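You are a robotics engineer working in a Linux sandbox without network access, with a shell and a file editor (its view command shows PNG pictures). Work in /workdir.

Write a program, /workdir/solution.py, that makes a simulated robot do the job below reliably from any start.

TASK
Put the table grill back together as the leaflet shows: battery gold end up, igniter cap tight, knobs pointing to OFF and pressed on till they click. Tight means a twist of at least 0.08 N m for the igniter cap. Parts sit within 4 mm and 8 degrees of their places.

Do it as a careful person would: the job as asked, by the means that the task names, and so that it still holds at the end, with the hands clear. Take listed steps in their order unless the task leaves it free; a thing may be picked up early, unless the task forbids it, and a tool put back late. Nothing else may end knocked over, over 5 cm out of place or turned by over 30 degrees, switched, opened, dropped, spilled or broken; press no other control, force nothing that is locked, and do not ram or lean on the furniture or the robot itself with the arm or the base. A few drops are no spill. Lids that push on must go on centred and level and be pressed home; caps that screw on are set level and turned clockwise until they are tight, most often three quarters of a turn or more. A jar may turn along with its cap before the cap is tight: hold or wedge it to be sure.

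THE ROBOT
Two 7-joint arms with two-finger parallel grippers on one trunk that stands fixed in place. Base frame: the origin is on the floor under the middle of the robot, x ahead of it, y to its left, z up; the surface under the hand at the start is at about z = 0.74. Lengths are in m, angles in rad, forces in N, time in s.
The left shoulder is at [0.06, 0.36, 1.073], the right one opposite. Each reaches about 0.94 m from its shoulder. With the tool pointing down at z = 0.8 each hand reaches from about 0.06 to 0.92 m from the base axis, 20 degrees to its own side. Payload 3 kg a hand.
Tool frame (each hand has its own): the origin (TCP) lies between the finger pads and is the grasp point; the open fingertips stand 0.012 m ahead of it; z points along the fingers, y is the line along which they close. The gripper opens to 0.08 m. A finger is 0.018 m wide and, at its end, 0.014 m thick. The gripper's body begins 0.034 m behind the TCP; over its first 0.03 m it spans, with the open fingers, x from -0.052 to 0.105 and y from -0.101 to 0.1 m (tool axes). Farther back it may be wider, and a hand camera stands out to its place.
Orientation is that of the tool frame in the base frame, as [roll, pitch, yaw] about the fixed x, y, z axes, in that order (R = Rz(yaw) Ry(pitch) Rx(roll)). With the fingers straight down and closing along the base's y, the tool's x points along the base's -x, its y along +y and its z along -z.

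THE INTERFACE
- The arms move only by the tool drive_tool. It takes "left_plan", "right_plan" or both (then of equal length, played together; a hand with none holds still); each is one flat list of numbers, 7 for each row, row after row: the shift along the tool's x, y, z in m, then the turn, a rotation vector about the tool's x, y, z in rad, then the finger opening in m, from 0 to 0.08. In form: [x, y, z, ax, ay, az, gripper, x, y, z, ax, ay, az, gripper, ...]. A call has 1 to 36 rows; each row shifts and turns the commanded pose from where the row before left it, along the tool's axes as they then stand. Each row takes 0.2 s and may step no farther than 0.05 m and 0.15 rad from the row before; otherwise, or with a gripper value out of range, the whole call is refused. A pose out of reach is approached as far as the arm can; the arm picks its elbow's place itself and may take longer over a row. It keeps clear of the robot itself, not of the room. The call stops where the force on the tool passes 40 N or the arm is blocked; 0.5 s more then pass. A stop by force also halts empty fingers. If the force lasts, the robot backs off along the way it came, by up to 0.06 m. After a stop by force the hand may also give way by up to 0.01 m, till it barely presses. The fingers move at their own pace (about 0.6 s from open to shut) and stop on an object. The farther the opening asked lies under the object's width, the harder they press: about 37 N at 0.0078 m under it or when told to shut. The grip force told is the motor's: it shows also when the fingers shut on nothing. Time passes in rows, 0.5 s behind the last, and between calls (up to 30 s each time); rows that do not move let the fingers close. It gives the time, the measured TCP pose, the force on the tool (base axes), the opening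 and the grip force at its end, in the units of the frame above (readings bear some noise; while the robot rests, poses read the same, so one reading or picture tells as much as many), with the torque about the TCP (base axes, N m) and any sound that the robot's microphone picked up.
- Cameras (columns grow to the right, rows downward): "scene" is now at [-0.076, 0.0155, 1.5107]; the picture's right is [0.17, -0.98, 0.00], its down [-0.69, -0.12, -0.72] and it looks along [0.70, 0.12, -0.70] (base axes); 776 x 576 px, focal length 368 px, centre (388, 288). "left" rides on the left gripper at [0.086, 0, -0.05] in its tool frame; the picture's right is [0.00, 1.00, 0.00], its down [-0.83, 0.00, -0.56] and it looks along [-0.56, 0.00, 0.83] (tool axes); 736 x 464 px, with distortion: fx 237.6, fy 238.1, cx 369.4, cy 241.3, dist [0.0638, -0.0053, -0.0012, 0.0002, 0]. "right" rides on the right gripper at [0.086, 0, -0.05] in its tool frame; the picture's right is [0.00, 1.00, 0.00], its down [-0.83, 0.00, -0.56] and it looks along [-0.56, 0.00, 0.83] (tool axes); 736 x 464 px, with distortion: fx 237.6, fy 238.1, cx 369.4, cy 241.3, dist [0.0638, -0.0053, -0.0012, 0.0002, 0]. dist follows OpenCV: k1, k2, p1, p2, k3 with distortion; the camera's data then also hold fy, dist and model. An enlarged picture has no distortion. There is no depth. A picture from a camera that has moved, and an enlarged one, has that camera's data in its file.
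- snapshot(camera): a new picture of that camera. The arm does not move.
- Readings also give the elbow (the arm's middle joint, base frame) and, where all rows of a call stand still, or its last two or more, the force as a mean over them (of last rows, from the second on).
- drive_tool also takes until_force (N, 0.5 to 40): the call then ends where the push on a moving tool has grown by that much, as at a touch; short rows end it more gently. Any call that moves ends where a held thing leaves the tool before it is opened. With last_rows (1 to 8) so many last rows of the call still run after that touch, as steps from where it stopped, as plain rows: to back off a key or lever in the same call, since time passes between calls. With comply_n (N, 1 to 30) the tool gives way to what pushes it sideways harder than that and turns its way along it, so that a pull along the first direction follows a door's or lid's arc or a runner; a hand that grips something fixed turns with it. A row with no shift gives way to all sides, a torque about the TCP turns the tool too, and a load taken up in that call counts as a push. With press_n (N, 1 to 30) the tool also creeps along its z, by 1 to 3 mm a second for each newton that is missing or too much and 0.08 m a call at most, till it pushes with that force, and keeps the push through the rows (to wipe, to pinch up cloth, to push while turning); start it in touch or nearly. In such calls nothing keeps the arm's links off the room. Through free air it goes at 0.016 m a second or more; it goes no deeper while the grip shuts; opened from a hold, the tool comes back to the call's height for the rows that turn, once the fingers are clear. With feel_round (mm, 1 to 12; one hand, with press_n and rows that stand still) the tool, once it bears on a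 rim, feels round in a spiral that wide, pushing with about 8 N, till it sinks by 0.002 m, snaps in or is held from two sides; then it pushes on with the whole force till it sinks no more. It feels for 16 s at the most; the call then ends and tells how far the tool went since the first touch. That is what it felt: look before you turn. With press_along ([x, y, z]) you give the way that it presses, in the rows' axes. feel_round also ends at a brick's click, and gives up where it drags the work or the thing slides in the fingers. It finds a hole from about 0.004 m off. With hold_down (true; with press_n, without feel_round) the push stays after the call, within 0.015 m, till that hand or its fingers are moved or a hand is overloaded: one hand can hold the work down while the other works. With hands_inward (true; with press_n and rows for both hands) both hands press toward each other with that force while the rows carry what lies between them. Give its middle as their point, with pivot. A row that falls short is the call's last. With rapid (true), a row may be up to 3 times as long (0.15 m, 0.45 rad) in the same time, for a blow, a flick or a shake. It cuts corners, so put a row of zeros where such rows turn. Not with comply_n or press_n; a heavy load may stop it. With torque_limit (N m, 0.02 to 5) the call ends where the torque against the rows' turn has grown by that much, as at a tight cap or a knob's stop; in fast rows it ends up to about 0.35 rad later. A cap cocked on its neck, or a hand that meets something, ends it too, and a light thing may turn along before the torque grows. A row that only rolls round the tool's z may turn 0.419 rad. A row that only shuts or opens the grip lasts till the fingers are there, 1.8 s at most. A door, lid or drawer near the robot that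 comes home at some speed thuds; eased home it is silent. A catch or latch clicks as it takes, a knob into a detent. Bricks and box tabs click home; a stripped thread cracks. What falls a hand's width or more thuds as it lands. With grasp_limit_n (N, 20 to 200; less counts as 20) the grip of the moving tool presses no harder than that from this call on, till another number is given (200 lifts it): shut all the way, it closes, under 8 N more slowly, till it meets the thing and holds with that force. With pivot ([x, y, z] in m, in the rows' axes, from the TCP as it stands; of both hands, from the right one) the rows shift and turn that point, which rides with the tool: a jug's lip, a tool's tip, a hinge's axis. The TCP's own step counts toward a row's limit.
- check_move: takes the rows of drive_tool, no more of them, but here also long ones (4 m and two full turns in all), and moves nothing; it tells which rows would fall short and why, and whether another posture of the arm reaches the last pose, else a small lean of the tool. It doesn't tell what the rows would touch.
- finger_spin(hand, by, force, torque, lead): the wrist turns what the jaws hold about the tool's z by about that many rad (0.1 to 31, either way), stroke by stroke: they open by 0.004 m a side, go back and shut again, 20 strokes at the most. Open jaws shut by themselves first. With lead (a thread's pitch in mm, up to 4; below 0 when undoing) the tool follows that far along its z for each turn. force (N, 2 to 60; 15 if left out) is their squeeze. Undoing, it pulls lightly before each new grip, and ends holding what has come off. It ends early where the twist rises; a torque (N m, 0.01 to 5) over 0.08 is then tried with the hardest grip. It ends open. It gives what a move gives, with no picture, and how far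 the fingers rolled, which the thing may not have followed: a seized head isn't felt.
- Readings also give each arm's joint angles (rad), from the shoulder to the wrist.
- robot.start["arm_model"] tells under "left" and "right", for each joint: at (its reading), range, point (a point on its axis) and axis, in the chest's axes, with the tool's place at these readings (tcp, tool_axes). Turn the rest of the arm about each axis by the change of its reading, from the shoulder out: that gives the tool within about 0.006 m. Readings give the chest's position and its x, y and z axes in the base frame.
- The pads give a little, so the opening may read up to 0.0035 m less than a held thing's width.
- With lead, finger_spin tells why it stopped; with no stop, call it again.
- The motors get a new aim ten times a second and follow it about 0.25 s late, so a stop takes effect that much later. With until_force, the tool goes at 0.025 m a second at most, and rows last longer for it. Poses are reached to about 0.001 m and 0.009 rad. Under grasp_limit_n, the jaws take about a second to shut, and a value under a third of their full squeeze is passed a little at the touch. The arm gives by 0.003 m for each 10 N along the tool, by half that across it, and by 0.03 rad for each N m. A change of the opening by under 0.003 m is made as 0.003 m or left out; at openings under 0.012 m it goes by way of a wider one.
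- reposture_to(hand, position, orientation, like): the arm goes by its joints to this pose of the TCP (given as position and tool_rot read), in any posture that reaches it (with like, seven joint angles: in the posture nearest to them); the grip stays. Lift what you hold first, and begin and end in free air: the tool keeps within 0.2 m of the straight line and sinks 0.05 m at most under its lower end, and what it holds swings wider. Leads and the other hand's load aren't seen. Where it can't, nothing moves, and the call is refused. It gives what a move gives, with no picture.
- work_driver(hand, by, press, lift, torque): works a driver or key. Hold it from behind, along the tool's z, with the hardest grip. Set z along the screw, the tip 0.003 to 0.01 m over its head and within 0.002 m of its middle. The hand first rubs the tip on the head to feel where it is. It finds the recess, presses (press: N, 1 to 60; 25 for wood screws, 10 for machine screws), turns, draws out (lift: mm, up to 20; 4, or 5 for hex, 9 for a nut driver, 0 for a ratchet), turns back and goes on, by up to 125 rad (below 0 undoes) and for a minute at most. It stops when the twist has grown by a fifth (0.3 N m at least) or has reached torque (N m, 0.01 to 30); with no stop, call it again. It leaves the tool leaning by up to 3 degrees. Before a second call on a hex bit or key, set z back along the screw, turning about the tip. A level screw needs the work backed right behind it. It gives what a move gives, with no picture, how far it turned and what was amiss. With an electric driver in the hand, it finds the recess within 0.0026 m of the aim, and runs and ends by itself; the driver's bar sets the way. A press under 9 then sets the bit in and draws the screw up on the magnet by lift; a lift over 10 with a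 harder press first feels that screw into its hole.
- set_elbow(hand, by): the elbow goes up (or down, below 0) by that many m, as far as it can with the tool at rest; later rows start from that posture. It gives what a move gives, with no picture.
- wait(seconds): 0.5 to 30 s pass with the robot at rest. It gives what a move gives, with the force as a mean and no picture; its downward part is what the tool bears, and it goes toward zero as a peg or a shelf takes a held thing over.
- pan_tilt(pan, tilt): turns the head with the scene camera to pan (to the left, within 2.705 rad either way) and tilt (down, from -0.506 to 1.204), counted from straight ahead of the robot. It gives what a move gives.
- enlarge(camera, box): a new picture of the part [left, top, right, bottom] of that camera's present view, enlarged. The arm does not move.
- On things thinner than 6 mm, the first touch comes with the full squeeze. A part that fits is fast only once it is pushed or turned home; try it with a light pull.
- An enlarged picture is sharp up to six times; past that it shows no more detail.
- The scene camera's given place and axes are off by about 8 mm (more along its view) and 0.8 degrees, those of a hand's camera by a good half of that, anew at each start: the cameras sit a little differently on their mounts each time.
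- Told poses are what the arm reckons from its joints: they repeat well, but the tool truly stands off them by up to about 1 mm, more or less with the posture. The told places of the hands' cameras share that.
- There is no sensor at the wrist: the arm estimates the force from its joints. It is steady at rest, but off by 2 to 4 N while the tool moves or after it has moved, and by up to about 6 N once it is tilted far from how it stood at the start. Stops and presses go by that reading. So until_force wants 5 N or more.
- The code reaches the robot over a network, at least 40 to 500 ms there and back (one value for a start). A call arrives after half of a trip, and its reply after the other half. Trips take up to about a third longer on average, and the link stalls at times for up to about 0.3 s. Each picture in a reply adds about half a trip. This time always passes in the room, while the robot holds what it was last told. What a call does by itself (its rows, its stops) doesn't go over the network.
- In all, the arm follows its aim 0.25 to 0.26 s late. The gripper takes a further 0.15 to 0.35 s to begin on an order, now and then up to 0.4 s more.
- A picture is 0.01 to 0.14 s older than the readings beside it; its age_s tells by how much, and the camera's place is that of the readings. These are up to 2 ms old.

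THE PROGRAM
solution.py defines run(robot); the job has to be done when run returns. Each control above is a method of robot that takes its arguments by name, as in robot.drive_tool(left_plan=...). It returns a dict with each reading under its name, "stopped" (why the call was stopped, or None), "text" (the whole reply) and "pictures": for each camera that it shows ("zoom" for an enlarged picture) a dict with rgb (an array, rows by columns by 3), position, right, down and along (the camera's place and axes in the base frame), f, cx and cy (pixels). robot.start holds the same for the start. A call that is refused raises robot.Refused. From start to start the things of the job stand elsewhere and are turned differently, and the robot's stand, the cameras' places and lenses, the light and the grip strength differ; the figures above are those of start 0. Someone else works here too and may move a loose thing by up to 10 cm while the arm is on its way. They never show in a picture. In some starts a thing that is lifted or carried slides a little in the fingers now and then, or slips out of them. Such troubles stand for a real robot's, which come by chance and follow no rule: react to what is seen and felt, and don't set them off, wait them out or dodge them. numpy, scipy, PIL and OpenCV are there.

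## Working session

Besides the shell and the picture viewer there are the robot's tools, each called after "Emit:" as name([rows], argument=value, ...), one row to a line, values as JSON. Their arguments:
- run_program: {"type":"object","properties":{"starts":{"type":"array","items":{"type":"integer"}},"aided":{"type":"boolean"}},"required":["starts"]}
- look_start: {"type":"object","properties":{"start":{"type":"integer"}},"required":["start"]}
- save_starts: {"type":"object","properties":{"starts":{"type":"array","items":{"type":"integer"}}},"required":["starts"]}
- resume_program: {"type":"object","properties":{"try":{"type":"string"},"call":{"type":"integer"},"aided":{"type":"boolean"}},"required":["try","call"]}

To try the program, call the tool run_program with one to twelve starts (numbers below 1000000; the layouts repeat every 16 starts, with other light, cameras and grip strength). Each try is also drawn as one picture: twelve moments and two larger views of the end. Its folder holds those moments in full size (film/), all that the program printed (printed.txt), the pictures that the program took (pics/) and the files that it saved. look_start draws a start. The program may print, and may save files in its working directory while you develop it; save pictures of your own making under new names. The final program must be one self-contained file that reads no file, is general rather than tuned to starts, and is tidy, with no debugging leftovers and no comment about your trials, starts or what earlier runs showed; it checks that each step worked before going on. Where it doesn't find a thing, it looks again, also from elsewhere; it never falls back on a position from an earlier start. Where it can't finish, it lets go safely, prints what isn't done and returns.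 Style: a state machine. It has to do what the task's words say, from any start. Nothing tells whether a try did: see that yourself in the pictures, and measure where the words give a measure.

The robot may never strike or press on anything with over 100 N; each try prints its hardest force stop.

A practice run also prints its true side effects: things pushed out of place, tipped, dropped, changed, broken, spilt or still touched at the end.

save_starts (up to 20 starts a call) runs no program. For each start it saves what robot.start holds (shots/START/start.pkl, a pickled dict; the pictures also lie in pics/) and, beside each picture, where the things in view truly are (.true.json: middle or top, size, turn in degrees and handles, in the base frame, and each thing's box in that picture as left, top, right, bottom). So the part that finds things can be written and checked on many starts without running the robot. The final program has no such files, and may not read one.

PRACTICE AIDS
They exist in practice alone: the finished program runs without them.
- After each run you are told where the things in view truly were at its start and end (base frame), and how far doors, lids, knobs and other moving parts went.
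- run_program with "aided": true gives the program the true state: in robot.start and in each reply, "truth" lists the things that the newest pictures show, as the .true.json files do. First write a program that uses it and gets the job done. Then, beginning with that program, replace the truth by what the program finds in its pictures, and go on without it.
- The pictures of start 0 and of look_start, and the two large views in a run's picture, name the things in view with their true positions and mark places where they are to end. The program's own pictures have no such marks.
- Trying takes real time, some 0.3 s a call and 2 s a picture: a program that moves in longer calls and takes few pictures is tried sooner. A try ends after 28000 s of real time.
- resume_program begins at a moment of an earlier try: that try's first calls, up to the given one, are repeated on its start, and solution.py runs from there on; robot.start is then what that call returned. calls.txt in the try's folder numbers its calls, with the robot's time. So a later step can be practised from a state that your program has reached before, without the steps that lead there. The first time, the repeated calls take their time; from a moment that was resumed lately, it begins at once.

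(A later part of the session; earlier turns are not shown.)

```bash
cd /workdir; cat src/30_vision.py
```

```text
# ---------------------------------------------------------------- pictures

GLARE = 238  # brighter pixels have lost their colour and their detail


class View:
    """An enlarged picture (they have no distortion), the pose of its camera, and the hand that blocks part of it."""

    def __init__(self, picture, mount=np.eye(4)):
        self.rgb, self.hand, self.blockers = np.asarray(picture["rgb"]), None, []
        self.f, self.centre = picture["f"], np.array([picture["cx"], picture["cy"]]) - 0.5
        self.size = np.array(self.rgb.shape[1::-1])
        self.told = camera_pose(picture)
        self.pose = self.told @ mount
        self.tone = cv2.GaussianBlur(np.log(self.rgb.astype(np.float32) + 25), (0, 0), 1.0)

    def edge_gaps(self):
        """For each of eight directions, how far each pixel lies from an edge that faces that way."""
        dx, dy = (cv2.Sobel(self.tone, cv2.CV_32F, *order, scale=500) for order in ((1, 0), (0, 1)))
        strongest = (dx ** 2 + dy ** 2).argmax(2)[..., None]
        dx, dy = (np.take_along_axis(slope, strongest, 2)[..., 0] for slope in (dx, dy))
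        edges = cv2.Canny(dx.astype(np.int16), dy.astype(np.int16), 50, 90, L2gradient=True) > 0
        sector = np.arctan2(dy, dx) * 8 / math.pi
        return np.array([cv2.distanceTransform(np.uint8(~edges | (np.abs((sector - k + 4) % 8 - 4) > 1.1)),
                                               cv2.DIST_L2, 3) for k in range(8)])

    def project(self, points):
        local = apply(inv(self.pose), points)
        return self.centre + self.f * local[..., :2] / np.maximum(local[..., 2:], 1e-3)

    def inside(self, pixels, border=0):
        return ((pixels > border) & (pixels < self.size - 1 - border)).all(-1)

    def shows(self, points, blockers):
        """Which of the points are in the picture, and not behind the hand or other bodies."""
        shown = self.inside(self.project(points), 4)
        for shape, pose in [*blockers, *self.blockers]:
            shown[shown] = ~shape.hides(apply(inv(pose), points[shown]), apply(inv(pose), self.pose[:3, 3]))
        return shown

    def ground(self, pixels, z):
        """Where the rays through these pixels meet the height z."""
        pixels = np.atleast_2d(pixels)
        rays = np.c_[(pixels - self.centre) / self.f, np.ones(len(pixels))] @ self.pose[:3, :3].T
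        return self.pose[:3, 3] + rays * ((z - self.pose[2, 3]) / np.minimum(rays[:, 2:], -1e-3))

    def scale(self, points):
        """Pixels per metre at a point, or at each of several."""
        return self.f / np.maximum(apply(inv(self.pose), points)[..., 2], 0.02)


def camera_pose(picture):
    pose = np.eye(4)
    pose[:3, :3] = Rotation.from_matrix(np.array([picture[k] for k in ("right", "down", "along")]).T).as_matrix()
    pose[:3, 3] = picture["position"]
    return pose


class Trace:
    """The visible edge samples of a shape in a view, to be matched with the picture's edges."""

    def __init__(self, view, shape, pose, blockers=(), most=900):
        self.view, index = view, shape.seen_from(apply(inv(pose), view.pose[:3, 3]))
        index = index[view.shows(apply(pose, shape.points[index]), blockers)]
        self.index = index[np.linspace(0, len(index) - 1, min(most, len(index))).astype(int)]
        self.points, self.along = shape.points[self.index], shape.along[self.index]
        self.scale = view.scale(apply(pose, self.points))

    def scan(self, pose, reach):
        """Contrast peaks across each edge, up to reach pixels to both sides."""
        self.pixels = self.view.project(apply(pose, self.points))
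        tangent = unit(self.view.project(apply(pose, self.points + MM * self.along)) - self.pixels)
        self.normal = tangent[:, ::-1] * [1, -1]
        steps, profile = np.arange(-math.ceil(reach) - 2, math.ceil(reach) + 3), 0
        for slide in (-3, -1, 1, 3):
            spots = (self.pixels + slide * tangent)[:, None] + steps[:, None] * self.normal[:, None]
            profile = profile + cv2.remap(self.view.tone, spots.astype(np.float32), None, cv2.INTER_LINEAR,
                                          borderMode=cv2.BORDER_REPLICATE) / 4
        self.glare = profile[..., 1].min(1) > math.log(GLARE + 25)
        slope = np.linalg.norm(np.gradient(profile, axis=1), axis=2)
        before, after = np.roll(slope, 1, 1), np.roll(slope, -1, 1)
        peak = (slope > before) & (slope >= after)
        peak[:, [0, -1]] = False
        self.fine = steps + np.where(peak, 0.5 * (after - before) / (2 * slope - before - after + 1e-9), 0)
        self.peaks = np.where(peak, slope ** 2 / (slope ** 2 + 0.035 ** 2), 0)

    def match(self, pose, reach):
        """Ties each sample to the likeliest edge of the picture within reach (m)."""
        reach = np.maximum(reach * self.scale, 2.0)[:, None]
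        self.scan(pose, reach.max())
        best = (self.peaks * np.exp(-2 * (self.fine / reach) ** 2)).argmax(1)
        rows = np.arange(len(best))
        self.weight = self.peaks[rows, best]
        self.found = self.pixels + self.fine[rows, best][:, None] * self.normal

    def misses(self, pose):
        """How far (m) each sample lies from the edge that it is tied to."""
        return ((self.view.project(apply(pose, self.points)) - self.found) * self.normal).sum(1) / self.scale

    def hits(self, pose):
        """Which of the samples lie on a clear edge. Those in glare count half."""
        limit = np.maximum(0.4 * MM, 1.2 / self.scale)
        self.match(pose, 2 * limit)
        return np.maximum((np.abs(self.misses(pose)) < limit) & (self.weight > 0.2), self.glare / 2)

    def linearise(self, pose, nudged, size):
        """Notes how the samples move toward each of some poses, a small share (size) of the way out."""
        self.scan(pose, 0)
        self.rates = np.array([self.view.project(apply(other, self.points)) - self.pixels for other in nudged]) / size
        return (self.rates * self.normal).sum(2)

    def scores(self, grid, blur):
        """How near to edges the samples lie, for each mix (a row of the grid) of those moves."""
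        sector = np.rint(np.arctan2(*self.normal.T[::-1]) * 8 / math.pi).astype(int) % 8
        u, v = (np.clip(self.pixels[:, k] + grid @ self.rates[..., k] + 0.5, 0, self.view.size[k] - 1).astype(int)
                for k in (0, 1))
        return np.exp(-0.5 * (self.view.edge_gaps[sector, v, u] / blur) ** 2).sum(1)


def traces_of(views, shape, pose, blockers, most):
    traces = [Trace(view, shape, pose, blockers, most // len(views)) for view in views]
    return [trace for trace in traces if len(trace.index) >= 25]


def search(traces, pose, pivot, spans):
    """The best pose within some shifts and turns (spans, along the axes of the pivot frame), coarse to fine."""
    def moved(twist):
        return pivot @ nudge(twist) @ inv(pivot) @ pose

    axes = np.diag(spans)[spans > 0]
    across = np.hstack([trace.linearise(pose, [moved(1e-3 * axis) for axis in axes], 1e-3) for trace in traces])
    sweeps = np.sqrt(np.mean(across ** 2, axis=1)) + 1e-6
    step = finest = max(0.3 * MM * max(trace.scale.mean() for trace in traces), 0.8)
    while np.prod(2 * np.ceil(sweeps / step) + 1) > 16000:
        step *= 1.15
    counts = np.ceil(sweeps / step).astype(int)
    grid, cell = np.array(list(itertools.product(*[np.linspace(-1, 1, 2 * n + 1) for n in counts]))), 1 / counts
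    while True:
        scores = np.hstack([sum(trace.scores(batch, 0.6 * (step + finest)) for trace in traces)
                            for batch in batches(grid, 500)]) / across.shape[1]
        grid = grid[np.argsort(0.01 * (grid ** 2).sum(1) - scores)[:40]]
        if step <= finest:
            return moved(grid[0] @ axes)
        step, cell = step / 2, cell / 2
        around = np.array(list(itertools.product((-1, 0, 1), repeat=len(axes)))) * cell
        grid = np.unique((grid[:, None] + around).reshape(-1, len(axes)).round(6), axis=0)


def settle(views, shape, pose, guess, play, blockers, pivot):
    """Draws a pose onto the nearest edges, held to the guess by springs as soft as the play."""
    def moved(values):
        return pivot @ nudge(values @ np.diag(play)[play > 0]) @ inv(pivot) @ guess

    def misses(pose):
        return np.concatenate([trace.misses(pose) for trace in traces])

    values = twist_of(inv(pivot) @ pose @ inv(guess) @ pivot)[play > 0] / play[play > 0]
    traces, springs = traces_of(views, shape, pose, blockers, 900), np.eye(len(values))
    if not traces:
        return pose, 0.0
    for reach in (1.4 * MM, 0.9 * MM, 0.6 * MM):
        for trace in traces:
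            trace.match(pose, reach)
        weight, scale = np.hstack([(trace.weight, trace.scale) for trace in traces])
        blur = np.maximum(reach / 4, 0.6 / scale)
        for _ in range(4):
            now = misses(pose)
            rates = np.array([misses(moved(values + 0.01 * axis)) - now for axis in springs]) / 0.01
            pulls = rates * weight / (1 + (now / blur) ** 2) / (4 * blur) ** 2
            values = values - np.linalg.solve(pulls @ rates.T + springs, pulls @ now + values)
            pose = moved(values)
    return pose, float(np.concatenate([trace.hits(pose) for trace in traces]).mean())


def likeliest(fits):
    """Of fits in the order of how likely they were beforehand, a later one wins only if it is clearly better."""
    return functools.reduce(lambda best, other: other if other[1] > best[1] + 0.05 else best, fits)


def fit(views, shape, guess, spans, slack=np.zeros(6), blockers=(), pivot=None):
    """Fits a shape to some pictures. Returns the pose and the share of its edges that were found.

    spans are the shifts and turns that are searched; slack is the play left in the other directions.
    """
    spans, pose = np.array(spans, float), guess
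    pivot = frame(apply(guess, shape.middle)) if pivot is None else pivot
    for part in (1, 0.2) if spans[3:].max() > 0.1 else (1,):
        traces = traces_of(views, shape, pose, blockers, 300)
        if not traces:
            return guess, 0.0
        pose = search(traces, pose, pose @ inv(guess) @ pivot, part * spans)
    play = np.maximum(spans, slack)
    return likeliest([settle(views, shape, guess, guess, np.minimum(play, [MM] * 3 + [0.02] * 3), blockers, pivot),
                      settle(views, shape, pose, guess, play, blockers, pivot)])


def blank_vote(view, shape, pose, blockers):
    """From -1 to 1: is the top of a shape free of edges?"""
    x, y, z = shape.high - [4 * MM, 4 * MM, 0]
    points = apply(pose, np.mgrid[-x:x:MM, -y:y:MM, z:1].reshape(3, -1).T)
    u, v = np.int32(view.project(points[view.shows(points, blockers)])).T
    votes = np.where(view.edge_gaps[:, v, u].min(0) > MM * view.scale(pose[:3, 3]), 1, -8)
    return max(votes[view.rgb[v, u, 1] < GLARE].sum() / len(points) - 0.4, -1)


def hole_vote(view, kind, pose, blockers):
    """Outlines hardly tell which way up a part lies. From -1 to 1: does a close view show holes where they belong?"""
    if kind.part in (CUP, TRAY) and kind.rest[2, 2] < -0.5:
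        return blank_vote(view, kind.shape, pose, blockers)
    holes = np.array({BURNER: BURNER_HOLES, BRIQUETTE: BRIQUETTE_HOLES}.get(kind.part, [])).reshape(-1, 6)
    pose = pose @ kind.rest
    points, normals = apply(pose, holes[:, :3] * MM), holes[:, 3:] @ pose[:3, :3].T
    points = points[((unit(view.pose[:3, 3] - points) * normals).sum(1) > 0.4) & view.shows(points, blockers)]
    if not len(points) or not view.hand:
        return 0.0
    spots = points[:, None] + np.array([-3.2, 3.2, -1, 0, 1])[:, None] * MM * pose[:3, 0]
    tones = cv2.remap(view.tone[..., 1], np.float32(view.project(spots)), None, cv2.INTER_LINEAR)
    return np.sign(tones[:, :2].min(1) - tones[:, 2:].min(1) - 0.05).sum() / (len(points) + len(holes) / 4)


def marks_show(view, thing, blockers):
    """Whether a view shows what tells a part from the edges of its empty seat: the holes, or the gold end."""
    if thing.kind is not BATTERY:
        return thing.kind is not BRIQUETTE or hole_vote(view, BRIQUETTE, thing.pose, blockers) > 0.3
    points, normals, colours = BATTERY_SHAPE.surface(2 * MM)
    points = apply(thing.pose, (points + 0.3 * MM * normals)[colours == GOLD])
    u, v = np.int32(view.project(points[view.shows(points, blockers + bodies([thing]))])).T
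    yellow = view.tone[..., 1] - view.tone[..., 2]
    return (yellow[v, u] > np.median(yellow) + 0.28).sum() > 0.3 * len(u)
```

```bash
cd /workdir; sed -n 292,366p src/60_job.py; cat src/20_shapes.py src/25_kinds.py
```

```text
            bench.refresh(view, found)
        return self.search

    # ---- states that move a part

    def choose(self):
        bench = self.bench
        empty = [seat for seat in bench.seats if not seat.thing]
        kind = empty[0].kind if empty else None
        self.moves_left, self.bumps = self.moves_left - 1, 0
        if self.moves_left < 0 or self.patience <= 0 or time.process_time() > self.deadline:
            return self.finish
        if any(seat.kind is not kind for seat in self.unreviewed):
            return self.review
        if not empty:
            return self.finish
        if self.stale:
            return self.survey
        if bench.out_of_reach() > 0:
            return self.pull_grill
        if not bench.candidates(kind):
            raise Trouble(f"no {kind.name} is in sight")
        for loose in bench.candidates(kind):
            goals = {seat: bench.goal(seat) for seat in empty if seat.kind is kind is loose[0].kind}
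            if move := next_move(bench.things, loose, bench.outline, goals):
                self.move, self.hand, self.thing, self.seat = move, self.hands[move.hand], move.thing, move.place.seat
                self.thing.pose, self.thing.tries = move.pick.pose, self.thing.tries + 1
                return self.approach
        self.patience -= 4
        bench.forget(loose[0])
        raise Trouble(f"there is no way to move the {loose[0].kind.name}")

    def pull_grill(self):
        """Draws the grill by the neck of its igniter just far enough for the hands to get at all its seats."""
        bench, grill = self.bench, self.bench.grill
        picks = stands(Relief(bench.things), GRILL, grill.pose, GRILL.makeshifts)
        if not picks:
            raise Trouble("the grill is out of reach")
        name, grip = shortlist(picks)[0]
        hand = self.hand = self.hands[name]
        self.go(hand, shifted(grill.pose @ grip.pose, z=0.065), grip.opening)
        if not bench.anchor(hand.look(corners_of(grill))) or not hand.sink(grill.pose @ grip.pose, 0.02, 0):
            raise Trouble("the grill is no longer where it was")
        hand.set_jaws(0, grasp_limit_n=200)
        hand.move(shifted(hand.pose, *-(1.1 * bench.out_of_reach() + 0.008) * grill.pose[:3, 0]), step=4 * MM)
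        hand.set_jaws(grip.opening)
        hand.lift(0.08)
        return self.survey

    def approach(self):
        """Goes over the part and looks where exactly it and its neighbours lie."""
        bench, hand, thing, move = self.bench, self.hand, self.thing, self.move
        self.go(hand, shifted(thing.pose @ move.grip.pose, z=0.065), move.grip.opening)
        view = hand.look(corners_of(thing), 0.05)
        if not bench.follow(view, thing, 0.016, 0.1, 0.42 if bench.hard_to_see(thing) else 0.6, anchor=True):
            bench.forget(thing)
            raise Trouble(f"the {thing.kind.name} is no longer where it was")
        bench.refresh(view, without(bench.loose(), thing))
        cost, rise = rate(Relief(without(bench.things, thing)), hand.name, move.grip, thing.pose[None],
                          move.grip.opening, spare_depth(thing))
        move.pick = Stand(cost[0], thing.pose, rise[0])
        if np.isinf(move.pick.cost):
            return self.choose
        return self.grasp if move.grip.width else self.slide

    def slide(self):
        """Draws the part along the table under the shut fingertips."""
        hand, thing, move = self.hand, self.thing, self.move
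        tool = thing.pose @ move.grip.pose
        hand.sink(tool, 0.025 if thing.kind is CUP else 3 * MM, -2 * MM)
        if hand.pose[2, 3] > tool[2, 3] + 0.025:
            raise Trouble(f"something is in the way over the {thing.kind.name}")
        hand.press(8)
        start, way = hand.pose, (move.place.pose - thing.pose)[:2, 3]
        for share in np.linspace(0, 1, 2 + int(np.linalg.norm(way) / 0.06))[1:]:


# ---------------------------------------------------------------- the grill, its parts and the hand

PANEL_X, STEM_Y, BAY_X, BAY_Y, POCKET, BAR_PITCH = -85.8, 76.0, 38.0, 56.6, 38.47, 13.86  # mm
HOLDER_FLOOR = 4 * MM
# Where holes are, and which way they face
BURNER_HOLES = [(x, 8.9 * y, 18.7, 0, y, 0.87) for x in np.linspace(-40.2, 55.2, 16) for y in (0.5, -0.5)]
BRIQUETTE_HOLES = [(x, y, 23.6, 0, 0, 1) for x in (4, -4) for y in (6, -6)]


def chamfered(x0, x1, y0, y1, z0, z1, dx=0.0, dy=0.0, traced="all"):
    """A wall whose top is cut back by dx at the side x1 and by dy at the side y1."""
    cut_x, cut_y = x1 - math.copysign(dx, x1 - x0), y1 - math.copysign(dy, y1 - y0)
    return Solid([oblong(abs(x - x0), abs(y - y0), z, (x0 + x) / 2, (y0 + y) / 2)
                  for x, y, z in ((x1, y1, z0), (x1, y1, z1 - 3), (cut_x, cut_y, z1))], STEEL, traced)


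def grill_shape():
    """The origin lies on the table under the middle; x points to the back, where OFF is."""
    solids = [box(-121.5, -46, -115.2, 115.2, 10, 59.6, traced="top"),
              box(-46, 122, -115.9, 115.9, 10, 28, traced="none"),
              box(-11, 87, -21.3, 21.3, 28, 31.9, traced="top"),
              post([(11, 59.8), (11, 71.8)], BLACK, x=PANEL_X),
              post([(9.1, 71.8), (9.1, 72)], BLACK, "top", x=PANEL_X)]
    for side in (1, -1):
        y = side * STEM_Y
        solids += [chamfered(-46, 122, side * 115.9, side * 111.9, 28, 97, dy=1.7, traced="top"),
                   post([(8, 59.6), (8, 61)], BLACK, "top", PANEL_X, y),
                   post([(3.1, 61), (3.1, 69.6), (2.05, 71.6)], GOLD, "outline", PANEL_X, y, 16),
                   Solid([[[-68.5, y, z], [-63, y - 2.6, z], [-63, y + 2.6, z]] for z in (59.6, 59.9)], RED, "top")]
    for outer, wall, edge, notch in ((-46, -42, -31.9, 10.75), (122, 118, 107.9, 5.85)):
        solids += [chamfered(outer, wall, -115.9, 115.9, 28, 97, dx=1.7, traced="top"),
                   box(wall, edge, -17.9, 17.9, 82.1, 87.5), box(wall, edge, -1.4, 1.4, 87.5, 96, traced="none")]
        for side in (1, -1):
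            solids += [box(wall, edge, side * 93.9, side * 111.9, 82.1, 87.5)]
            solids += [chamfered(wall, edge, side * y0, side * y1, 28, top, dy=2) for y0, y1, top in (
                (26.7, 30.6, 62.5), (86.6, 82.6, 62.5), (30.6, BAY_Y - notch, 54.6), (82.6, BAY_Y + notch, 54.6))]
    return Shape(solids, 2.0)


def tray_shape():
    solids = [box(-78.5, 78.5, -25, 25, 0, 4, BLUE, "outline")]
    solids += [box(-78.5, 78.5, side * 21.7, side * 25, 4, 11.7, BLUE) for side in (1, -1)]
    return Shape(solids + [box(k * POCKET - 1.55, k * POCKET + 1.55, -21.7, 21.7, 4, 11.7, BLUE) for k in range(-2, 3)])


def briquette_shape():
    body = Solid([oblong(30, 37.5, 0), oblong(33, 40.8, 3.3), oblong(33, 40.8, 17.2), oblong(18.3, 24.5, 23.5)], BEIGE)
    return Shape([body] + [post([(1.8, 23.5), (1.8, 23.7)], BLACK, "top", x, y, 12)
                           for x, y, *_ in BRIQUETTE_HOLES], 1.0)


def grate_shape():
    """The handle is on the side -y."""
    solids = [box(-35, 35, -51.2, -45.8, 19.4, 33.4)]
    for end in (1, -1):
        solids += [box(end * 71.6, end * 78.4, -53.8, 53.8, 0, 5.8),
                   box(end * 30, end * 35, -51.2, -45.8, 6, 19.4, traced="none")]
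    return Shape(solids + [rod([(1.8, -72), (1.8, 72)], (k - 3.5) * BAR_PITCH, 5.1, 12, 0.3) for k in range(8)])


GRILL_SHAPE, TRAY_SHAPE, BRIQUETTE_SHAPE, GRATE_SHAPE = grill_shape(), tray_shape(), briquette_shape(), grate_shape()
TABLE_SHAPE = Shape([box(-350, 350, -600, 600, -30, 0, TABLE)], 6.0)
LEAFLET_SHAPE = Shape([Solid([oblong(1, 420, 3), oblong(1, 420, 257, 159)], STEEL, "outline")], 4.0)
CUP_SHAPE = Shape([Solid([oblong(89.7, 35.8, z, corner=4.4) for z in (0, 21.6)], traced="top"),
                   Solid([oblong(86.8, 33.3, z, corner=3.1) for z in (21.6, 21.8)], traced="top")])
BURNER_SHAPE = Shape([box(-78.3, -56.9, -9.6, 9.6, 0, 20.4, GOLD), box(64.2, 78.4, -4.7, 4.7, 0, 14.4),
                      rod([(8.9, -56.9), (8.9, 61.6), (7.8, 64.2)], 0, 11, 24, 0.6)])
BATTERY_SHAPE = Shape([post([(5.3, 0), (6.8, 1.5), (6.8, 34.2)], GREEN, "outline"),
                       post([(6.9, 34.5), (6.9, 49.2)], GOLD), post([(2.6, 49.2), (2.6, 50.7)], count=16)], 1.0)
HOLDER_SHAPE = Shape([box(-22.4, 22.4, -22.4, 22.4, 0, 19.7, WOOD)])
CAP_SHAPE = Shape([post([(15.45, 0), (15.45, 25.8), (14, 28.9)], BLACK), post([(9, 29.1), (8.55, 32)], RED)], 1.0)
KNOB_SHAPE = Shape([post([(17, 0), (17, 11.6)], BLACK), box(1.9, 15.3, -2.15, 2.15, 27.2, 27.4, traced="top"),
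                    Solid([oblong(31.4, 11, 11.6, corner=1), oblong(31.4, 11, 26.2, corner=1),
                           oblong(29.4, 9, 27.2, corner=0.3)], BLACK, "outline")], 1.0)


@functools.cache
def hand_shape(opening):
    """The palm and the fingers at an opening (mm), in the tool's axes. Only the black pads are traced."""
    solids = [Solid([oblong(37, 200, -34), oblong(43, 203, -40), oblong(64, 204, -100)], traced="none")]
    for side in (1, -1):
        for colour, rings in ((BLACK, [(17.4, 0, 9.4, 9.9), (17.4, 0, 9.4, -5.3)]),
                              (STEEL, [(16.4, 9.9, 14, 9.9), (16.4, 9.9, 15.5, -5)]),
                              (STEEL, [(17.4, 8.2, 15.5, -5), (21, 17, 26, -23)]),
                              (STEEL, [(21, 17, 26, -23), (21, 17, 26, -34)])):
            solids.append(Solid([oblong(width, outer - inner, z, 0, side * (opening + inner + outer) / 2)
                                 for width, inner, outer, z in rings], colour, "all" if colour == BLACK else "none"))
    return Shape(solids, 1.0)


@functools.cache
def hand_hull(opening):
    """Points, with normals, on the room that the hand needs at an opening (mm)."""
    camera = [(95, -43), (113, -69), (87, -88), (68, -60)]
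    finger = [(17.6, 0, 14.2, 13.4), (21, 4, 25.4, -23), (21, 4, 26, -34)]
    parts = [Solid([oblong(width, outer - inner, z, 0, side * (opening + inner + outer) / 2)
                    for width, inner, outer, z in finger]).surface(3 * MM) for side in (1, -1)]
    parts += [solid.surface(6 * MM) for solid in (
        Solid([oblong(38, 203, -32.3), oblong(46, 206, -40), oblong(68, 208, -100)]), box(-55, -26, -21, 21, -82, -43),
        box(25, 80, -12, 12, -90, -64), Solid([[[x, y, z] for x, z in camera] for y in (-16, 16)]))]
    parts.append(post([(50, -100), (95, -118), (95, -165)], count=16).surface(15 * MM))
    return tuple(map(np.vstack, zip(*parts)))


# ---------------------------------------------------------------- how the parts are held and where they go

FINGERS_DOWN = np.diag([-1.0, 1.0, -1.0])
TIP = 12.4 * MM


def tool_pose(place, heading=0.0, roll=0.0, lean=0.0):
    """Fingers down and closing along y; then leant about that line (tips forward), rolled and turned."""
    pose = frame(place)
    pose[:3, :3] = Rotation.from_euler("ZXY", [heading, roll, -lean]).as_matrix() @ FINGERS_DOWN
    return pose


@dataclass(eq=False)
class Grip:
    pose: np.ndarray  # of the tool, in the part's axes
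    width: float
    opening: float
    cost: float


@dataclass(eq=False)
class Kind:
    """A sort of thing, lying a certain way up."""
    name: str
    shape: Shape
    colour: int  # by which it is spotted
    turns: int = 1  # it is the same again after this share of a full turn
    grips: list = field(default_factory=list)
    tops: list = field(default_factory=list)  # spots (mm) by which fingertips can slide it along
    entry: float = 0.0  # this far over its seat it first meets its guides
    drop: float = 0.0  # it may be let go this far over its seat
    makeshifts: list = field(default_factory=list)  # grips for when none of the proper ones will do
    then: "Kind" = None  # if the part has tumbled: how it lies after the next turn toward upright,
    tipping: np.ndarray = None  # the pose, in the axes of that, in which it is let go,
    rest: np.ndarray = field(default_factory=frame)  # and the part's own axes

    @property
    def part(self):
        return self.then.part if self.then else self

    def likes(self, pose):
        """The poses that are as good as this one."""
        return [pose @ frame(yaw=2 * math.pi * k / self.turns) for k in range(self.turns)]


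@dataclass(eq=False)
class Thing:
    kind: Kind
    pose: np.ndarray
    tries: int = 0  # to move it


def corners_of(thing):
    return apply(thing.pose, thing.kind.shape.corners)


def bodies(things):
    return [(thing.kind.shape, thing.pose) for thing in things]


def grips(width, floor, yaws=(0,), offsets=(0,), leans=range(-35, 36, 5), y=0.0, balance=0.0, cost=0.0):
    """Grips across a width (mm) with the fingers' lowest corner at the height floor, offset along the part's x."""
    made = []
    for yaw, offset, lean, gap in itertools.product(yaws, offsets, leans, (6, 3.5)):
        sine = math.sin(lean * DEG)
        tips = frame([offset * MM, y * MM, 0], yaw * DEG) @ tool_pose(
            [8 * sine * MM, 0, (floor + 9 * abs(sine)) * MM], lean=lean * DEG)
        made.append(Grip(tips @ frame([0, 0, -TIP]), width * MM, max(width + 2 * gap, 13) * MM,
                         cost + (lean / 30) ** 2 + ((offset - balance) / 45) ** 2 + 0.4 * (gap < 6)))
    return made


def rolled(upright, height, angle):
    """The same grips, also rolled both ways round a tube that lies along x at that height (mm)."""
    axis = frame([0, 0, height * MM])
    return [Grip(axis @ frame(roll=roll) @ inv(axis) @ grip.pose, grip.width, grip.opening, grip.cost + abs(roll))
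            for grip in upright for roll in (0, angle * DEG, -angle * DEG)]


def tumbled(then, up, short, turns, proper, makeshifts=()):
    """The kind of a part that lies with its direction up on top.

    A turn that raises the side +x makes it lie as then; it falls the last degrees (short) by itself.
    """
    up, next_up = unit(np.array(up, float)), then.rest[2, :3]
    across, rest = unit(np.cross(up, next_up)), np.eye(4)
    rest[:3, :3] = np.cross(across, up), across, up
    corners = apply(rest, then.part.shape.corners)
    rest[:3, 3] = -corners.min(0) - np.ptp(corners, axis=0) * [0.5, 0.5, 0]
    shape, tipping = then.part.shape.turned_over(rest), then.rest @ inv(rest) @ frame(pitch=short * DEG)
    tipping[2, 3] -= apply(tipping, shape.corners)[:, 2].min()
    tops = [(0, 0, shape.high[2] / MM)] if shape.high[2] < 0.05 else []
    return Kind(then.name, shape, then.colour, turns, proper, tops, 0, 4 * MM, makeshifts, then, tipping, rest)


def turning_grips(width, floor, *offsets, y=0.0):
    return grips(width, floor, (0, 180), offsets, range(-55, 56, 5), y, offsets[0])


GRILL = Kind("grill", GRILL_SHAPE, STEEL, makeshifts=grips(22, 62, offsets=(PANEL_X,), balance=PANEL_X))
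LEAFLET = Kind("leaflet", LEAFLET_SHAPE, STEEL)
HOLDER = Kind("battery holder", HOLDER_SHAPE, WOOD, 4)
CUP = Kind("grease cup", CUP_SHAPE, STEEL, 2, grips(35.8, 8, offsets=range(-30, 31, 10)), [(0, 0, 1)],
           4 * MM, 12 * MM, rolled(grips(41, 12, offsets=(-38, -30, 30, 38)), 15, 12))
BURNER = Kind("burner", BURNER_SHAPE, GOLD, 1,
              rolled(grips(17.9, 6.5, (0, 180), range(-42, 29, 14), balance=-10), 11, 8), [(-10, 0, 20)],
              23 * MM, 19 * MM, grips(19.4, 6, (0, 180), (-66,)))
TRAY = Kind("tray", TRAY_SHAPE, BLUE, 2, grips(49.8, 2, offsets=range(-60, 61, 15)),
            [(k * POCKET, 0, 4) for k in (-1.5, -0.5, 0.5, 1.5)], 8 * MM, 6 * MM)
BRIQUETTE = Kind("briquette", BRIQUETTE_SHAPE, BEIGE, 2,
                 grips(40.9, 7, offsets=(-8, 0, 8)) + grips(33.1, 7, (90,), cost=0.5),
                 [(0, y, 23.5) for y in (0, 4, -4)], 8 * MM, 4.5 * MM,
                 [grip for yaw in range(0, 180, 10)
                  for grip in grips(np.abs(frame(yaw=yaw * DEG)[0, :2]) @ (40.9, 33.1), 7, (yaw,), cost=0.5)])
GRATE = Kind("grate", GRATE_SHAPE, STEEL, 1, grips(5.2, 17, (0, 180), range(-24, 25, 12), y=-48.6),
             [(0, 14, 7.1), (55, 14, 7.1), (-55, 14, 7.1)], 10 * MM, 2 * MM)
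BATTERY = Kind("battery", BATTERY_SHAPE, GREEN, 24, grips(14, 37), [], 39 * MM, 15 * MM)
CAP = Kind("igniter cap", CAP_SHAPE, BLACK, 24, grips(30.9, 13), [], 11 * MM)
KNOB = Kind("knob", KNOB_SHAPE, BLACK, 1, grips(11, 13, (0, 180)), [(0, 0, 27.2)], 10 * MM, 0,
            grips(34, 2.5, range(0, 360, 15), cost=0.5))
RAKE_GRIPS = [grip for grip in grips(5.2, 17, (0, 180), (-24, 24), range(-50, 51, 5), y=-48.6)
              if grip.pose[0, 2] * np.sign(grip.pose[0, 3]) < -0.2]
CUP_ON_END = tumbled(CUP, (1, 0, 0), 0, 1, turning_grips(35.8, 58, 5))
BURNER_ON_END = tumbled(BURNER, (1, 0, 0), 0, 1, turning_grips(17.9, 116, 5))
TRAY_ON_END = tumbled(TRAY, (1, 0, 0), 0, 1, turning_grips(49.8, 116, 8))
BRIQUETTE_ON_SIDE = tumbled(BRIQUETTE, (1, 0, 0), 15, 1, turning_grips(40.9, 11, 5), grips(23.5, 10, (90, 270)))
CAP_ON_SIDE = tumbled(CAP, (1, 0, 0), 10, 1, turning_grips(30.9, 4, 3), grips(32, 4, (90, 270)))
TUMBLED = [
    CUP_ON_END, BURNER_ON_END, TRAY_ON_END, BRIQUETTE_ON_SIDE, CAP_ON_SIDE,
    tumbled(CUP_ON_END, (0, 1, 0), 0, 2, turning_grips(21.8, 20, 37), grips(21.8, 22, offsets=(-37, 0, 37))),
    tumbled(CUP_ON_END, (0, 0, -1), 0, 2, turning_grips(35.8, 4, 15, 30), CUP.grips),
    tumbled(TRAY_ON_END, (0, 0, -1), 0, 2, turning_grips(49.8, 2, 25, 45), TRAY.grips),
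    *(tumbled(BURNER_ON_END, up, 0, 1, turning_grips(17.9, 2, 25, 45, y=-0.8 * up[1]),
              grips(17.9, 3, (0, 180), (-40, -10), y=-0.8 * up[1])) for up in ((0, 1, 0), (0, -1, 0), (0, 0, -1))),
    tumbled(BRIQUETTE, (0, 1, 0), 15, 1, turning_grips(33.1, 14, 5), grips(23.5, 14, (90, 270))),
    tumbled(BRIQUETTE_ON_SIDE, (0, 0, -1), 5, 2, turning_grips(40.9, 5, 7), grips(33.1, 7, (90,))),
    tumbled(CAP_ON_SIDE, (0, 0, -1), 10, 24, turning_grips(30.9, 10, 1)),
    tumbled(BATTERY, (1, 0, 0), 0, 1, turning_grips(14, 1.5, 14),
            grips(14, 3, (0, 180), range(-24, 25, 12)) + grips(50.7, 2, (90, 270))),
    *(tumbled(KNOB, (0, side * 0.785, -0.62), 43, 1, turning_grips(34, 7, 2), grips(34, 7, (90, 270)))
      for side in (1, -1)),
    *(tumbled(KNOB, (side, 0, 0), 30, 1, turning_grips(34, 7, -6), grips(27.2, 7, (90, 270))) for side in (1, -1))]


@dataclass(eq=False)
class Seat:
    kind: Kind
    pose: np.ndarray  # in the axes of the grill, or of the part on the seat that it lies in
    within: "Seat" = None
    thing: Thing = None


def leaflet_seats():
    """Every part's place, in the order of the leaflet's steps."""
    def seat(kind, x, y, z, yaw=0.0, within=None):
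        return Seat(kind, frame(np.array([x, y, z]) * MM, yaw), within)

    trays = [seat(TRAY, BAY_X, y, 54.8) for y in (BAY_Y, -BAY_Y)]
    return [seat(CUP, BAY_X, 0, 28), seat(BURNER, BAY_X, BAY_Y, 31), seat(BURNER, BAY_X, -BAY_Y, 31), *trays,
            *[seat(BRIQUETTE, (k - 1.5) * POCKET, 0, 4, within=tray) for tray in trays for k in range(4)],
            seat(GRATE, BAY_X, BAY_Y, 87.8, math.pi), seat(GRATE, BAY_X, -BAY_Y, 87.8),
            seat(BATTERY, PANEL_X, 0, 33.5), seat(CAP, PANEL_X, 0, 60),
            seat(KNOB, PANEL_X, STEM_Y, 61.5), seat(KNOB, PANEL_X, -STEM_Y, 61.5)]
```

```bash
cd /workdir; cat dev/sm.py dev/hooks.py dev/x_over.py dev/build.py dev/seq.py dev/endf.py; ls runs | tail -30; df -h /workdir | tail -1
```

```text
exec(open('/workdir/dev/fr.py').read())
def samples(pat='040_start*'):
    out=[]
    for d in sorted(glob.glob('/workdir/runs/'+pat)):
        if not os.path.exists(d+'/samples.pkl'): continue
        R=Run(d.split('/')[-1]); R.truth=pickle.load(open(d+'/dev.pkl','rb'))['truth']
        for s in pickle.load(open(d+'/samples.pkl','rb')): s['R']=R; s['id']=f"{d[-4:]}:{s['views'][0][0] if s['views'] else 0}"; out.append(s)
    return out
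def sview(s,k):
    n,m,bl=s['views'][k]; v=s['R'].view(n,m); v.hand=FH(); v.blockers=[(SH(a),b) for a,b in bl]; return v
def sthings(s):
    T=[Thing(KINDS.get(k) or KINDS[k[:-3]],p) for k,p in s['state']['things']]
    return [t for i,t in enumerate(T) if i in s.get('real',range(99))]


# ---- DEV hooks
import pickle, time, os, traceback, copy
np.set_printoptions(precision=1, suppress=True, linewidth=220)
_L = open("log.txt", "w"); _FITS = []; _CALLS = []; _TRUTH = {}; _STATES = []; _N = dict(pic=0, call=0)
def note(*a): print(*a, file=_L, flush=True)
_SH = {id(k.shape): NAME(k) for k in ALL} | {id(TABLE_SHAPE): "table"}
_K = {NAME(k): k for k in ALL}
def _sn(shape): return _SH.get(id(shape)) or round(2e3 * abs(shape.solids[1].corners[:, 1]).min())
_fit = fit
def fit(views, shape, pose, spans, slack=np.zeros(6), blockers=(), pivot=None):
    p, s = _fit(views, shape, pose, spans, slack, blockers, pivot)
    if traceback.extract_stack(limit=2)[0].name != "refined":
        pv = frame(apply(pose, shape.middle)) if pivot is None else pivot
        t = twist_of(inv(pv) @ p @ inv(pose) @ pv)
        note(f"   fit{len(_FITS)} pic{'+'.join(str(v.number) for v in views)} {_sn(shape)} s={s:.2f} mm", t[:3] * 1e3, "deg", t[3:] / DEG)
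        _FITS.append(dict(pic=views[-1].number, views=[(v.number, inv(v.told) @ v.pose, [(_sn(a), b) for a, b in v.blockers]) for v in views], shape=_sn(shape), guess=pose, spans=spans, slack=slack, pivot=pivot, blockers=[(_sn(a), b) for a, b in blockers], pose=p, support=s))
    return p, s
_look = Camera.look
def _look2(self, *a, **k):
    v = _look(self, *a, **k); _N["pic"] += 1; v.number = _N["pic"]; return v
Camera.look = _look2
_call = Link.call
_T0 = time.time()
def _call2(self, control, **k):
    if time.process_time() > 2000 or _N["call"] > 1800 or time.time() - _T0 > 7000: raise RuntimeError(f"watchdog {time.process_time():.0f} {time.time() - _T0:.0f}")
    r = _call(self, control, **k); _N["call"] += 1
    if "left_position" in r: _CALLS.append((_N["call"], control, {a: b for a, b in r.items() if a not in ("pictures", "truth", "text")}))
    if control == "enlarge" and "truth" in r: _TRUTH[_N["pic"] + 1] = r["truth"]
    if control not in ("enlarge",):
        h = k.get("hand") or ("left" if "left_plan" in k else "right")
        extra = [l for l in r["text"].split("\n") if not l.startswith(("left_", "right_", "time", "chest", "head", "truth"))]
        extra = [l for l in extra if l.strip()]
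        opts = {a: b for a, b in k.items() if not a.endswith("plan") and a not in ("press_along", "position", "orientation", "like")}
        if control != "wait": note(f"  c{_N['call']} t{r['time']:.0f} {h[0]} {len(k.get(h + '_plan', [])) // 7 or control} {opts or ''} z={(r[h + '_position'][2] - .74) * 1e3:.1f} w={r[h + '_gripper_width'] * 1e3:.1f} F", np.array(r[h + "_force"]), f"e{r[h + '_elbow'][2]:.2f} j3={r[h + '_joint angles'][2]:.1f}", r["stopped"] or "", " | ".join(extra)[:400])
        elif "heard" in r["text"]: note("  wait", extra)
    return r
Link.call = _call2
_move = Hand.move
def _move2(self, *poses, **k):
    ok = _move(self, *poses, **k); e = (self.pose - poses[-1])[:3, 3] * 1e3; a = Rotation.from_matrix(self.pose[:3, :3] @ poses[-1][:3, :3].T).as_rotvec() * 1e3
    note("     err", e, a.round()); return ok
Hand.move = _move2
def _show(m):
    def d(st):
        T = st.pose @ m.grip.pose; h, r, l = Rotation.from_matrix(T[:3, :3] @ FINGERS_DOWN).as_euler("ZXY", degrees=True); return f"({T[0,3]:.3f},{T[1,3]:.3f} h{h:.0f} c{st.cost:.1f})"
    h, r, l = Rotation.from_matrix(m.grip.pose[:3, :3] @ FINGERS_DOWN).as_euler("ZXY", degrees=True)
    return f"{NAME(m.thing.kind)} {m.hand[0]} w{m.grip.width*1e3:.0f} l{-l:.0f} r{r:.0f} x{m.grip.pose[0,3]*1e3:.0f} {d(m.pick)}->{d(m.place)} up{m.place.rise*1e3:.0f} {'' if m.place.seat else 'RAKE' if m.place.raked else 'TURN' if m.place.turned else 'RELAY'}"
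def _snap(job):
    b = job.bench
    return dict(call=_N["call"], pic=_N["pic"], things=[(NAME(t.kind), t.pose) for t in b.things], seats=[b.things.index(s.thing) if s.thing else None for s in b.seats], outline=b.outline,
                mounts={c.name: c.mount for c in [job.scene] + [h.camera for h in job.hands.values()]}, openings={n: h.opening for n, h in job.hands.items()})
def _wrap(name):
    f = getattr(Assembly, name)
    @functools.wraps(f)
    def g(self):
        t0 = time.process_time(); m0 = self.move; note(f"{name.upper()} after call {_N['call']}")
        if name == "choose": _STATES.append(_snap(self))
        try: return f(self)
        except Trouble as t: note("  TROUBLE", t); raise
        finally:
            if name == "choose" and self.move is not m0: note("  MOVE", _show(self.move), f"cpu {time.process_time() - t0:.0f}")
            if name in ("check_seat", "review"): note("  HOME", LOG, "drift", self.hand.drift * 1e3); LOG.clear()
            if name == "look_round": note("  RUMMAGE", LOG, f"cpu {time.process_time() - t0:.0f}"); LOG.clear()
            if name in ("survey", "search"): note("  missing", [k.name for k in self.bench.missing()], [l for l in LOG if not isinstance(l, str) and l[2] > 0.8], f"cpu {time.process_time() - t0:.0f}"); LOG.clear()
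    setattr(Assembly, name, g)
for _n, _f in list(vars(Assembly).items()):
    if callable(_f) and _f.__code__.co_argcount == 1 and _n not in ("run", "bumped", "park", "chart_table") and not _n.startswith("_"): _wrap(_n)
RESUME = None
PATIENCE = AFTER = None
def run(robot):
    if RESUME:
        st = dict(robot.wait(seconds=0.5)); st["pictures"] = {c: robot.snapshot(camera=c)["pictures"][c] for c in ("scene", "left", "right")}; robot.start = st
    job = Assembly(robot)
    job.scene_log = LOG
    if PATIENCE: job.patience = PATIENCE
    if RESUME:
        s = pickle.loads(RESUME); b = job.bench; b.things = [Thing(_K[n], p) for n, p in s["things"]]; b.grill = b.things[0]; b.outline = s["outline"]; job.uncalibrated = []; _N["call"] = s["call"]
        for seat, i in zip(b.seats, s["seats"]): seat.thing = None if i is None else b.things[i]
        job.scene.mount = s["mounts"]["scene"]
        for n, h in job.hands.items(): h.camera.mount, h.opening = s["mounts"][n], s["openings"][n]
        job.find_grill = job.choose
    try:
        job.run()
        g = job.bench.grill.pose
        job.scene.look(corners_of(job.bench.grill), 0.02); job.scene.look(apply(g, [[-0.086, 0.09, 0.07], [-0.086, -0.09, 0.07], [-0.2, 0, 0]]), 0.01)
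        if AFTER: AFTER(job)
    except Exception as e: traceback.print_exc(file=_L); _L.flush(); raise SystemExit(f"crash: {e!r}")
    finally:
        _STATES.append(_snap(job)); pickle.dump(dict(truth=_TRUTH, fits=_FITS, calls=_CALLS, states=_STATES), open("dev.pkl", "wb"))

import random
_O = dict(rnd=None, armed=None)
_drive = Hand.drive; _carry = Assembly.carry
def _d(self, rows, **o):
    job = _O["armed"]
    if not job or not self.holds or o: return _drive(self, rows, **o)
    P = self.pose; over = []; _O["armed"] = None
    for i, r in enumerate(rows):
        P = P @ nudge(np.array(r[:6]))
        if np.abs(apply(inv(job.bench.grill.pose) @ P @ job.held, job.thing.kind.shape.middle)[:2]).max() < 0.12: over.append(i)
    n = max(_O["rnd"].choice(over), 1); w = max(self.width + 0.008, 0.013)
    if job.thing.kind is BATTERY and _O["rnd"].random() < 0.5: n = len(rows)
    _drive(self, rows[:n - 1] + [r[:6] + [w] for r in rows[n - 1:n + 1]]); note("  CHAOS dropped", job.thing.kind.name, n, len(rows)); _drive(self, [[0] * 6 + [w]] * 2); _drive(self, [[0] * 7]); return False
Hand.drive = _d
def _cy(self):
    if not _O["rnd"]:
        s = self.link.robot.start; _O["rnd"] = rnd = random.Random(int(s["left_position"][0] * 1e4 + s["pictures"]["scene"]["position"][0] * 1e8))
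        _O["at"] = {rnd.choice([0, 1, 2, 3, 4]), rnd.choice([rnd.randrange(5, 13), 13, 14]), rnd.choice([15, 15, 16, 17, 18])}; note("  CHAOS planned", _O["at"])
    n = sum(bool(s.thing) for s in self.bench.seats)
    if self.move.place.seat and n in _O["at"]: _O["at"].remove(n); _O["armed"] = self
    return _carry(self)
_cy.__name__ = "carry"; Assembly.carry = _cy
PATIENCE = 32
def AFTER(job): raise SystemExit("experiment")
"""build.py [final] | [resume RUN CALL] [-p N] [-x extra.py]"""
import sys,glob,pickle,re
a=sys.argv[1:]
s=''.join(open(f).read() for f in sorted(glob.glob('/workdir/src/*.py')))
if 'final' in a:
    s=''.join(l for l in s.splitlines(True) if not l.rstrip().endswith('#DEV'))
    s=re.sub(r'\n{4,}','\n\n\n',s); s=re.sub(r'\n+(# -{20})',r'\n\n\n\1',s).rstrip()+'\n'
else:
    s+=open('/workdir/dev/hooks.py').read()
    if 'resume' in a:
        i=a.index('resume'); st=[x for x in pickle.load(open(glob.glob(f'/workdir/runs/{a[i+1]}*/dev.pkl')[0],'rb'))['states'] if x['call']==int(a[i+2])][0]
        s+=f'RESUME = {pickle.dumps(st)!r}\n'
    if '-p' in a: s+=f'PATIENCE = {a[a.index("-p")+1]}\n'
    if '-x' in a: s+=open(a[a.index('-x')+1]).read()
compile(s,'solution.py','exec'); open('/workdir/solution.py','w').write(s); print(len(s.splitlines()),'lines')
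"""seq.py RUN a b [cols w]: pictures a..b (their running numbers) of a run"""
exec(open('/workdir/dev/rl.py').read())
P=sorted(glob.glob('runs/'+sys.argv[1]+'/pics/*zoom.png'),key=lambda f:int(f.split('/')[-1].split('_')[0]))
E=[l.split()[0] for l in open(glob.glob('runs/'+sys.argv[1])[0]+'/calls.txt') if 'enlarge' in l]
idx=[int(x) for x in sys.argv[2].split(',')] if ',' in sys.argv[2] else range(int(sys.argv[2]),min(int(sys.argv[3]),len(P))+1)
c=int(sys.argv[4]) if len(sys.argv)>4 else 4; w=int(sys.argv[5]) if len(sys.argv)>5 else 1560//c
print(len(P),len(E))
sheet([cv2.imread(P[i-1]) for i in idx],'/workdir/pics/t.png',c,w,int(w*.63),rot=False,names=[f'{i} c{E[i-1]}' for i in idx])
"""endf.py GLOB: crop of the end's large view + last zoom"""
exec(open('/workdir/dev/rl.py').read())
ims=[];names=[]
for d in sorted(glob.glob('runs/'+sys.argv[1])):
    f=sorted(glob.glob(d+'/pics/*zoom.png'),key=lambda f:int(f.split('/')[-1].split('_')[0]))[-1]
    ims.append(cv2.imread(f)); names.append(d[5:])
sheet(ims,'/workdir/pics/t.png',3,480,303,rot=False,names=names)
040_start5065
040_start5066
040_start5067
040_start5068
040_start5069
040_start5070
040_start5071
041_start120
041_start121
041_start122
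042_start5072
042_start5073
042_start5074
042_start5075
043_start5140
043_start5141
043_start5142
043_start5143
043_start5144
043_start5145
043_start5146
043_start5147
044_start5141
044_start5142
044_start5143
044_start5144
044_start5145
044_start5147
044_start5148
044_start5149
/dev/vda        252G   17G   65G  20% /
```

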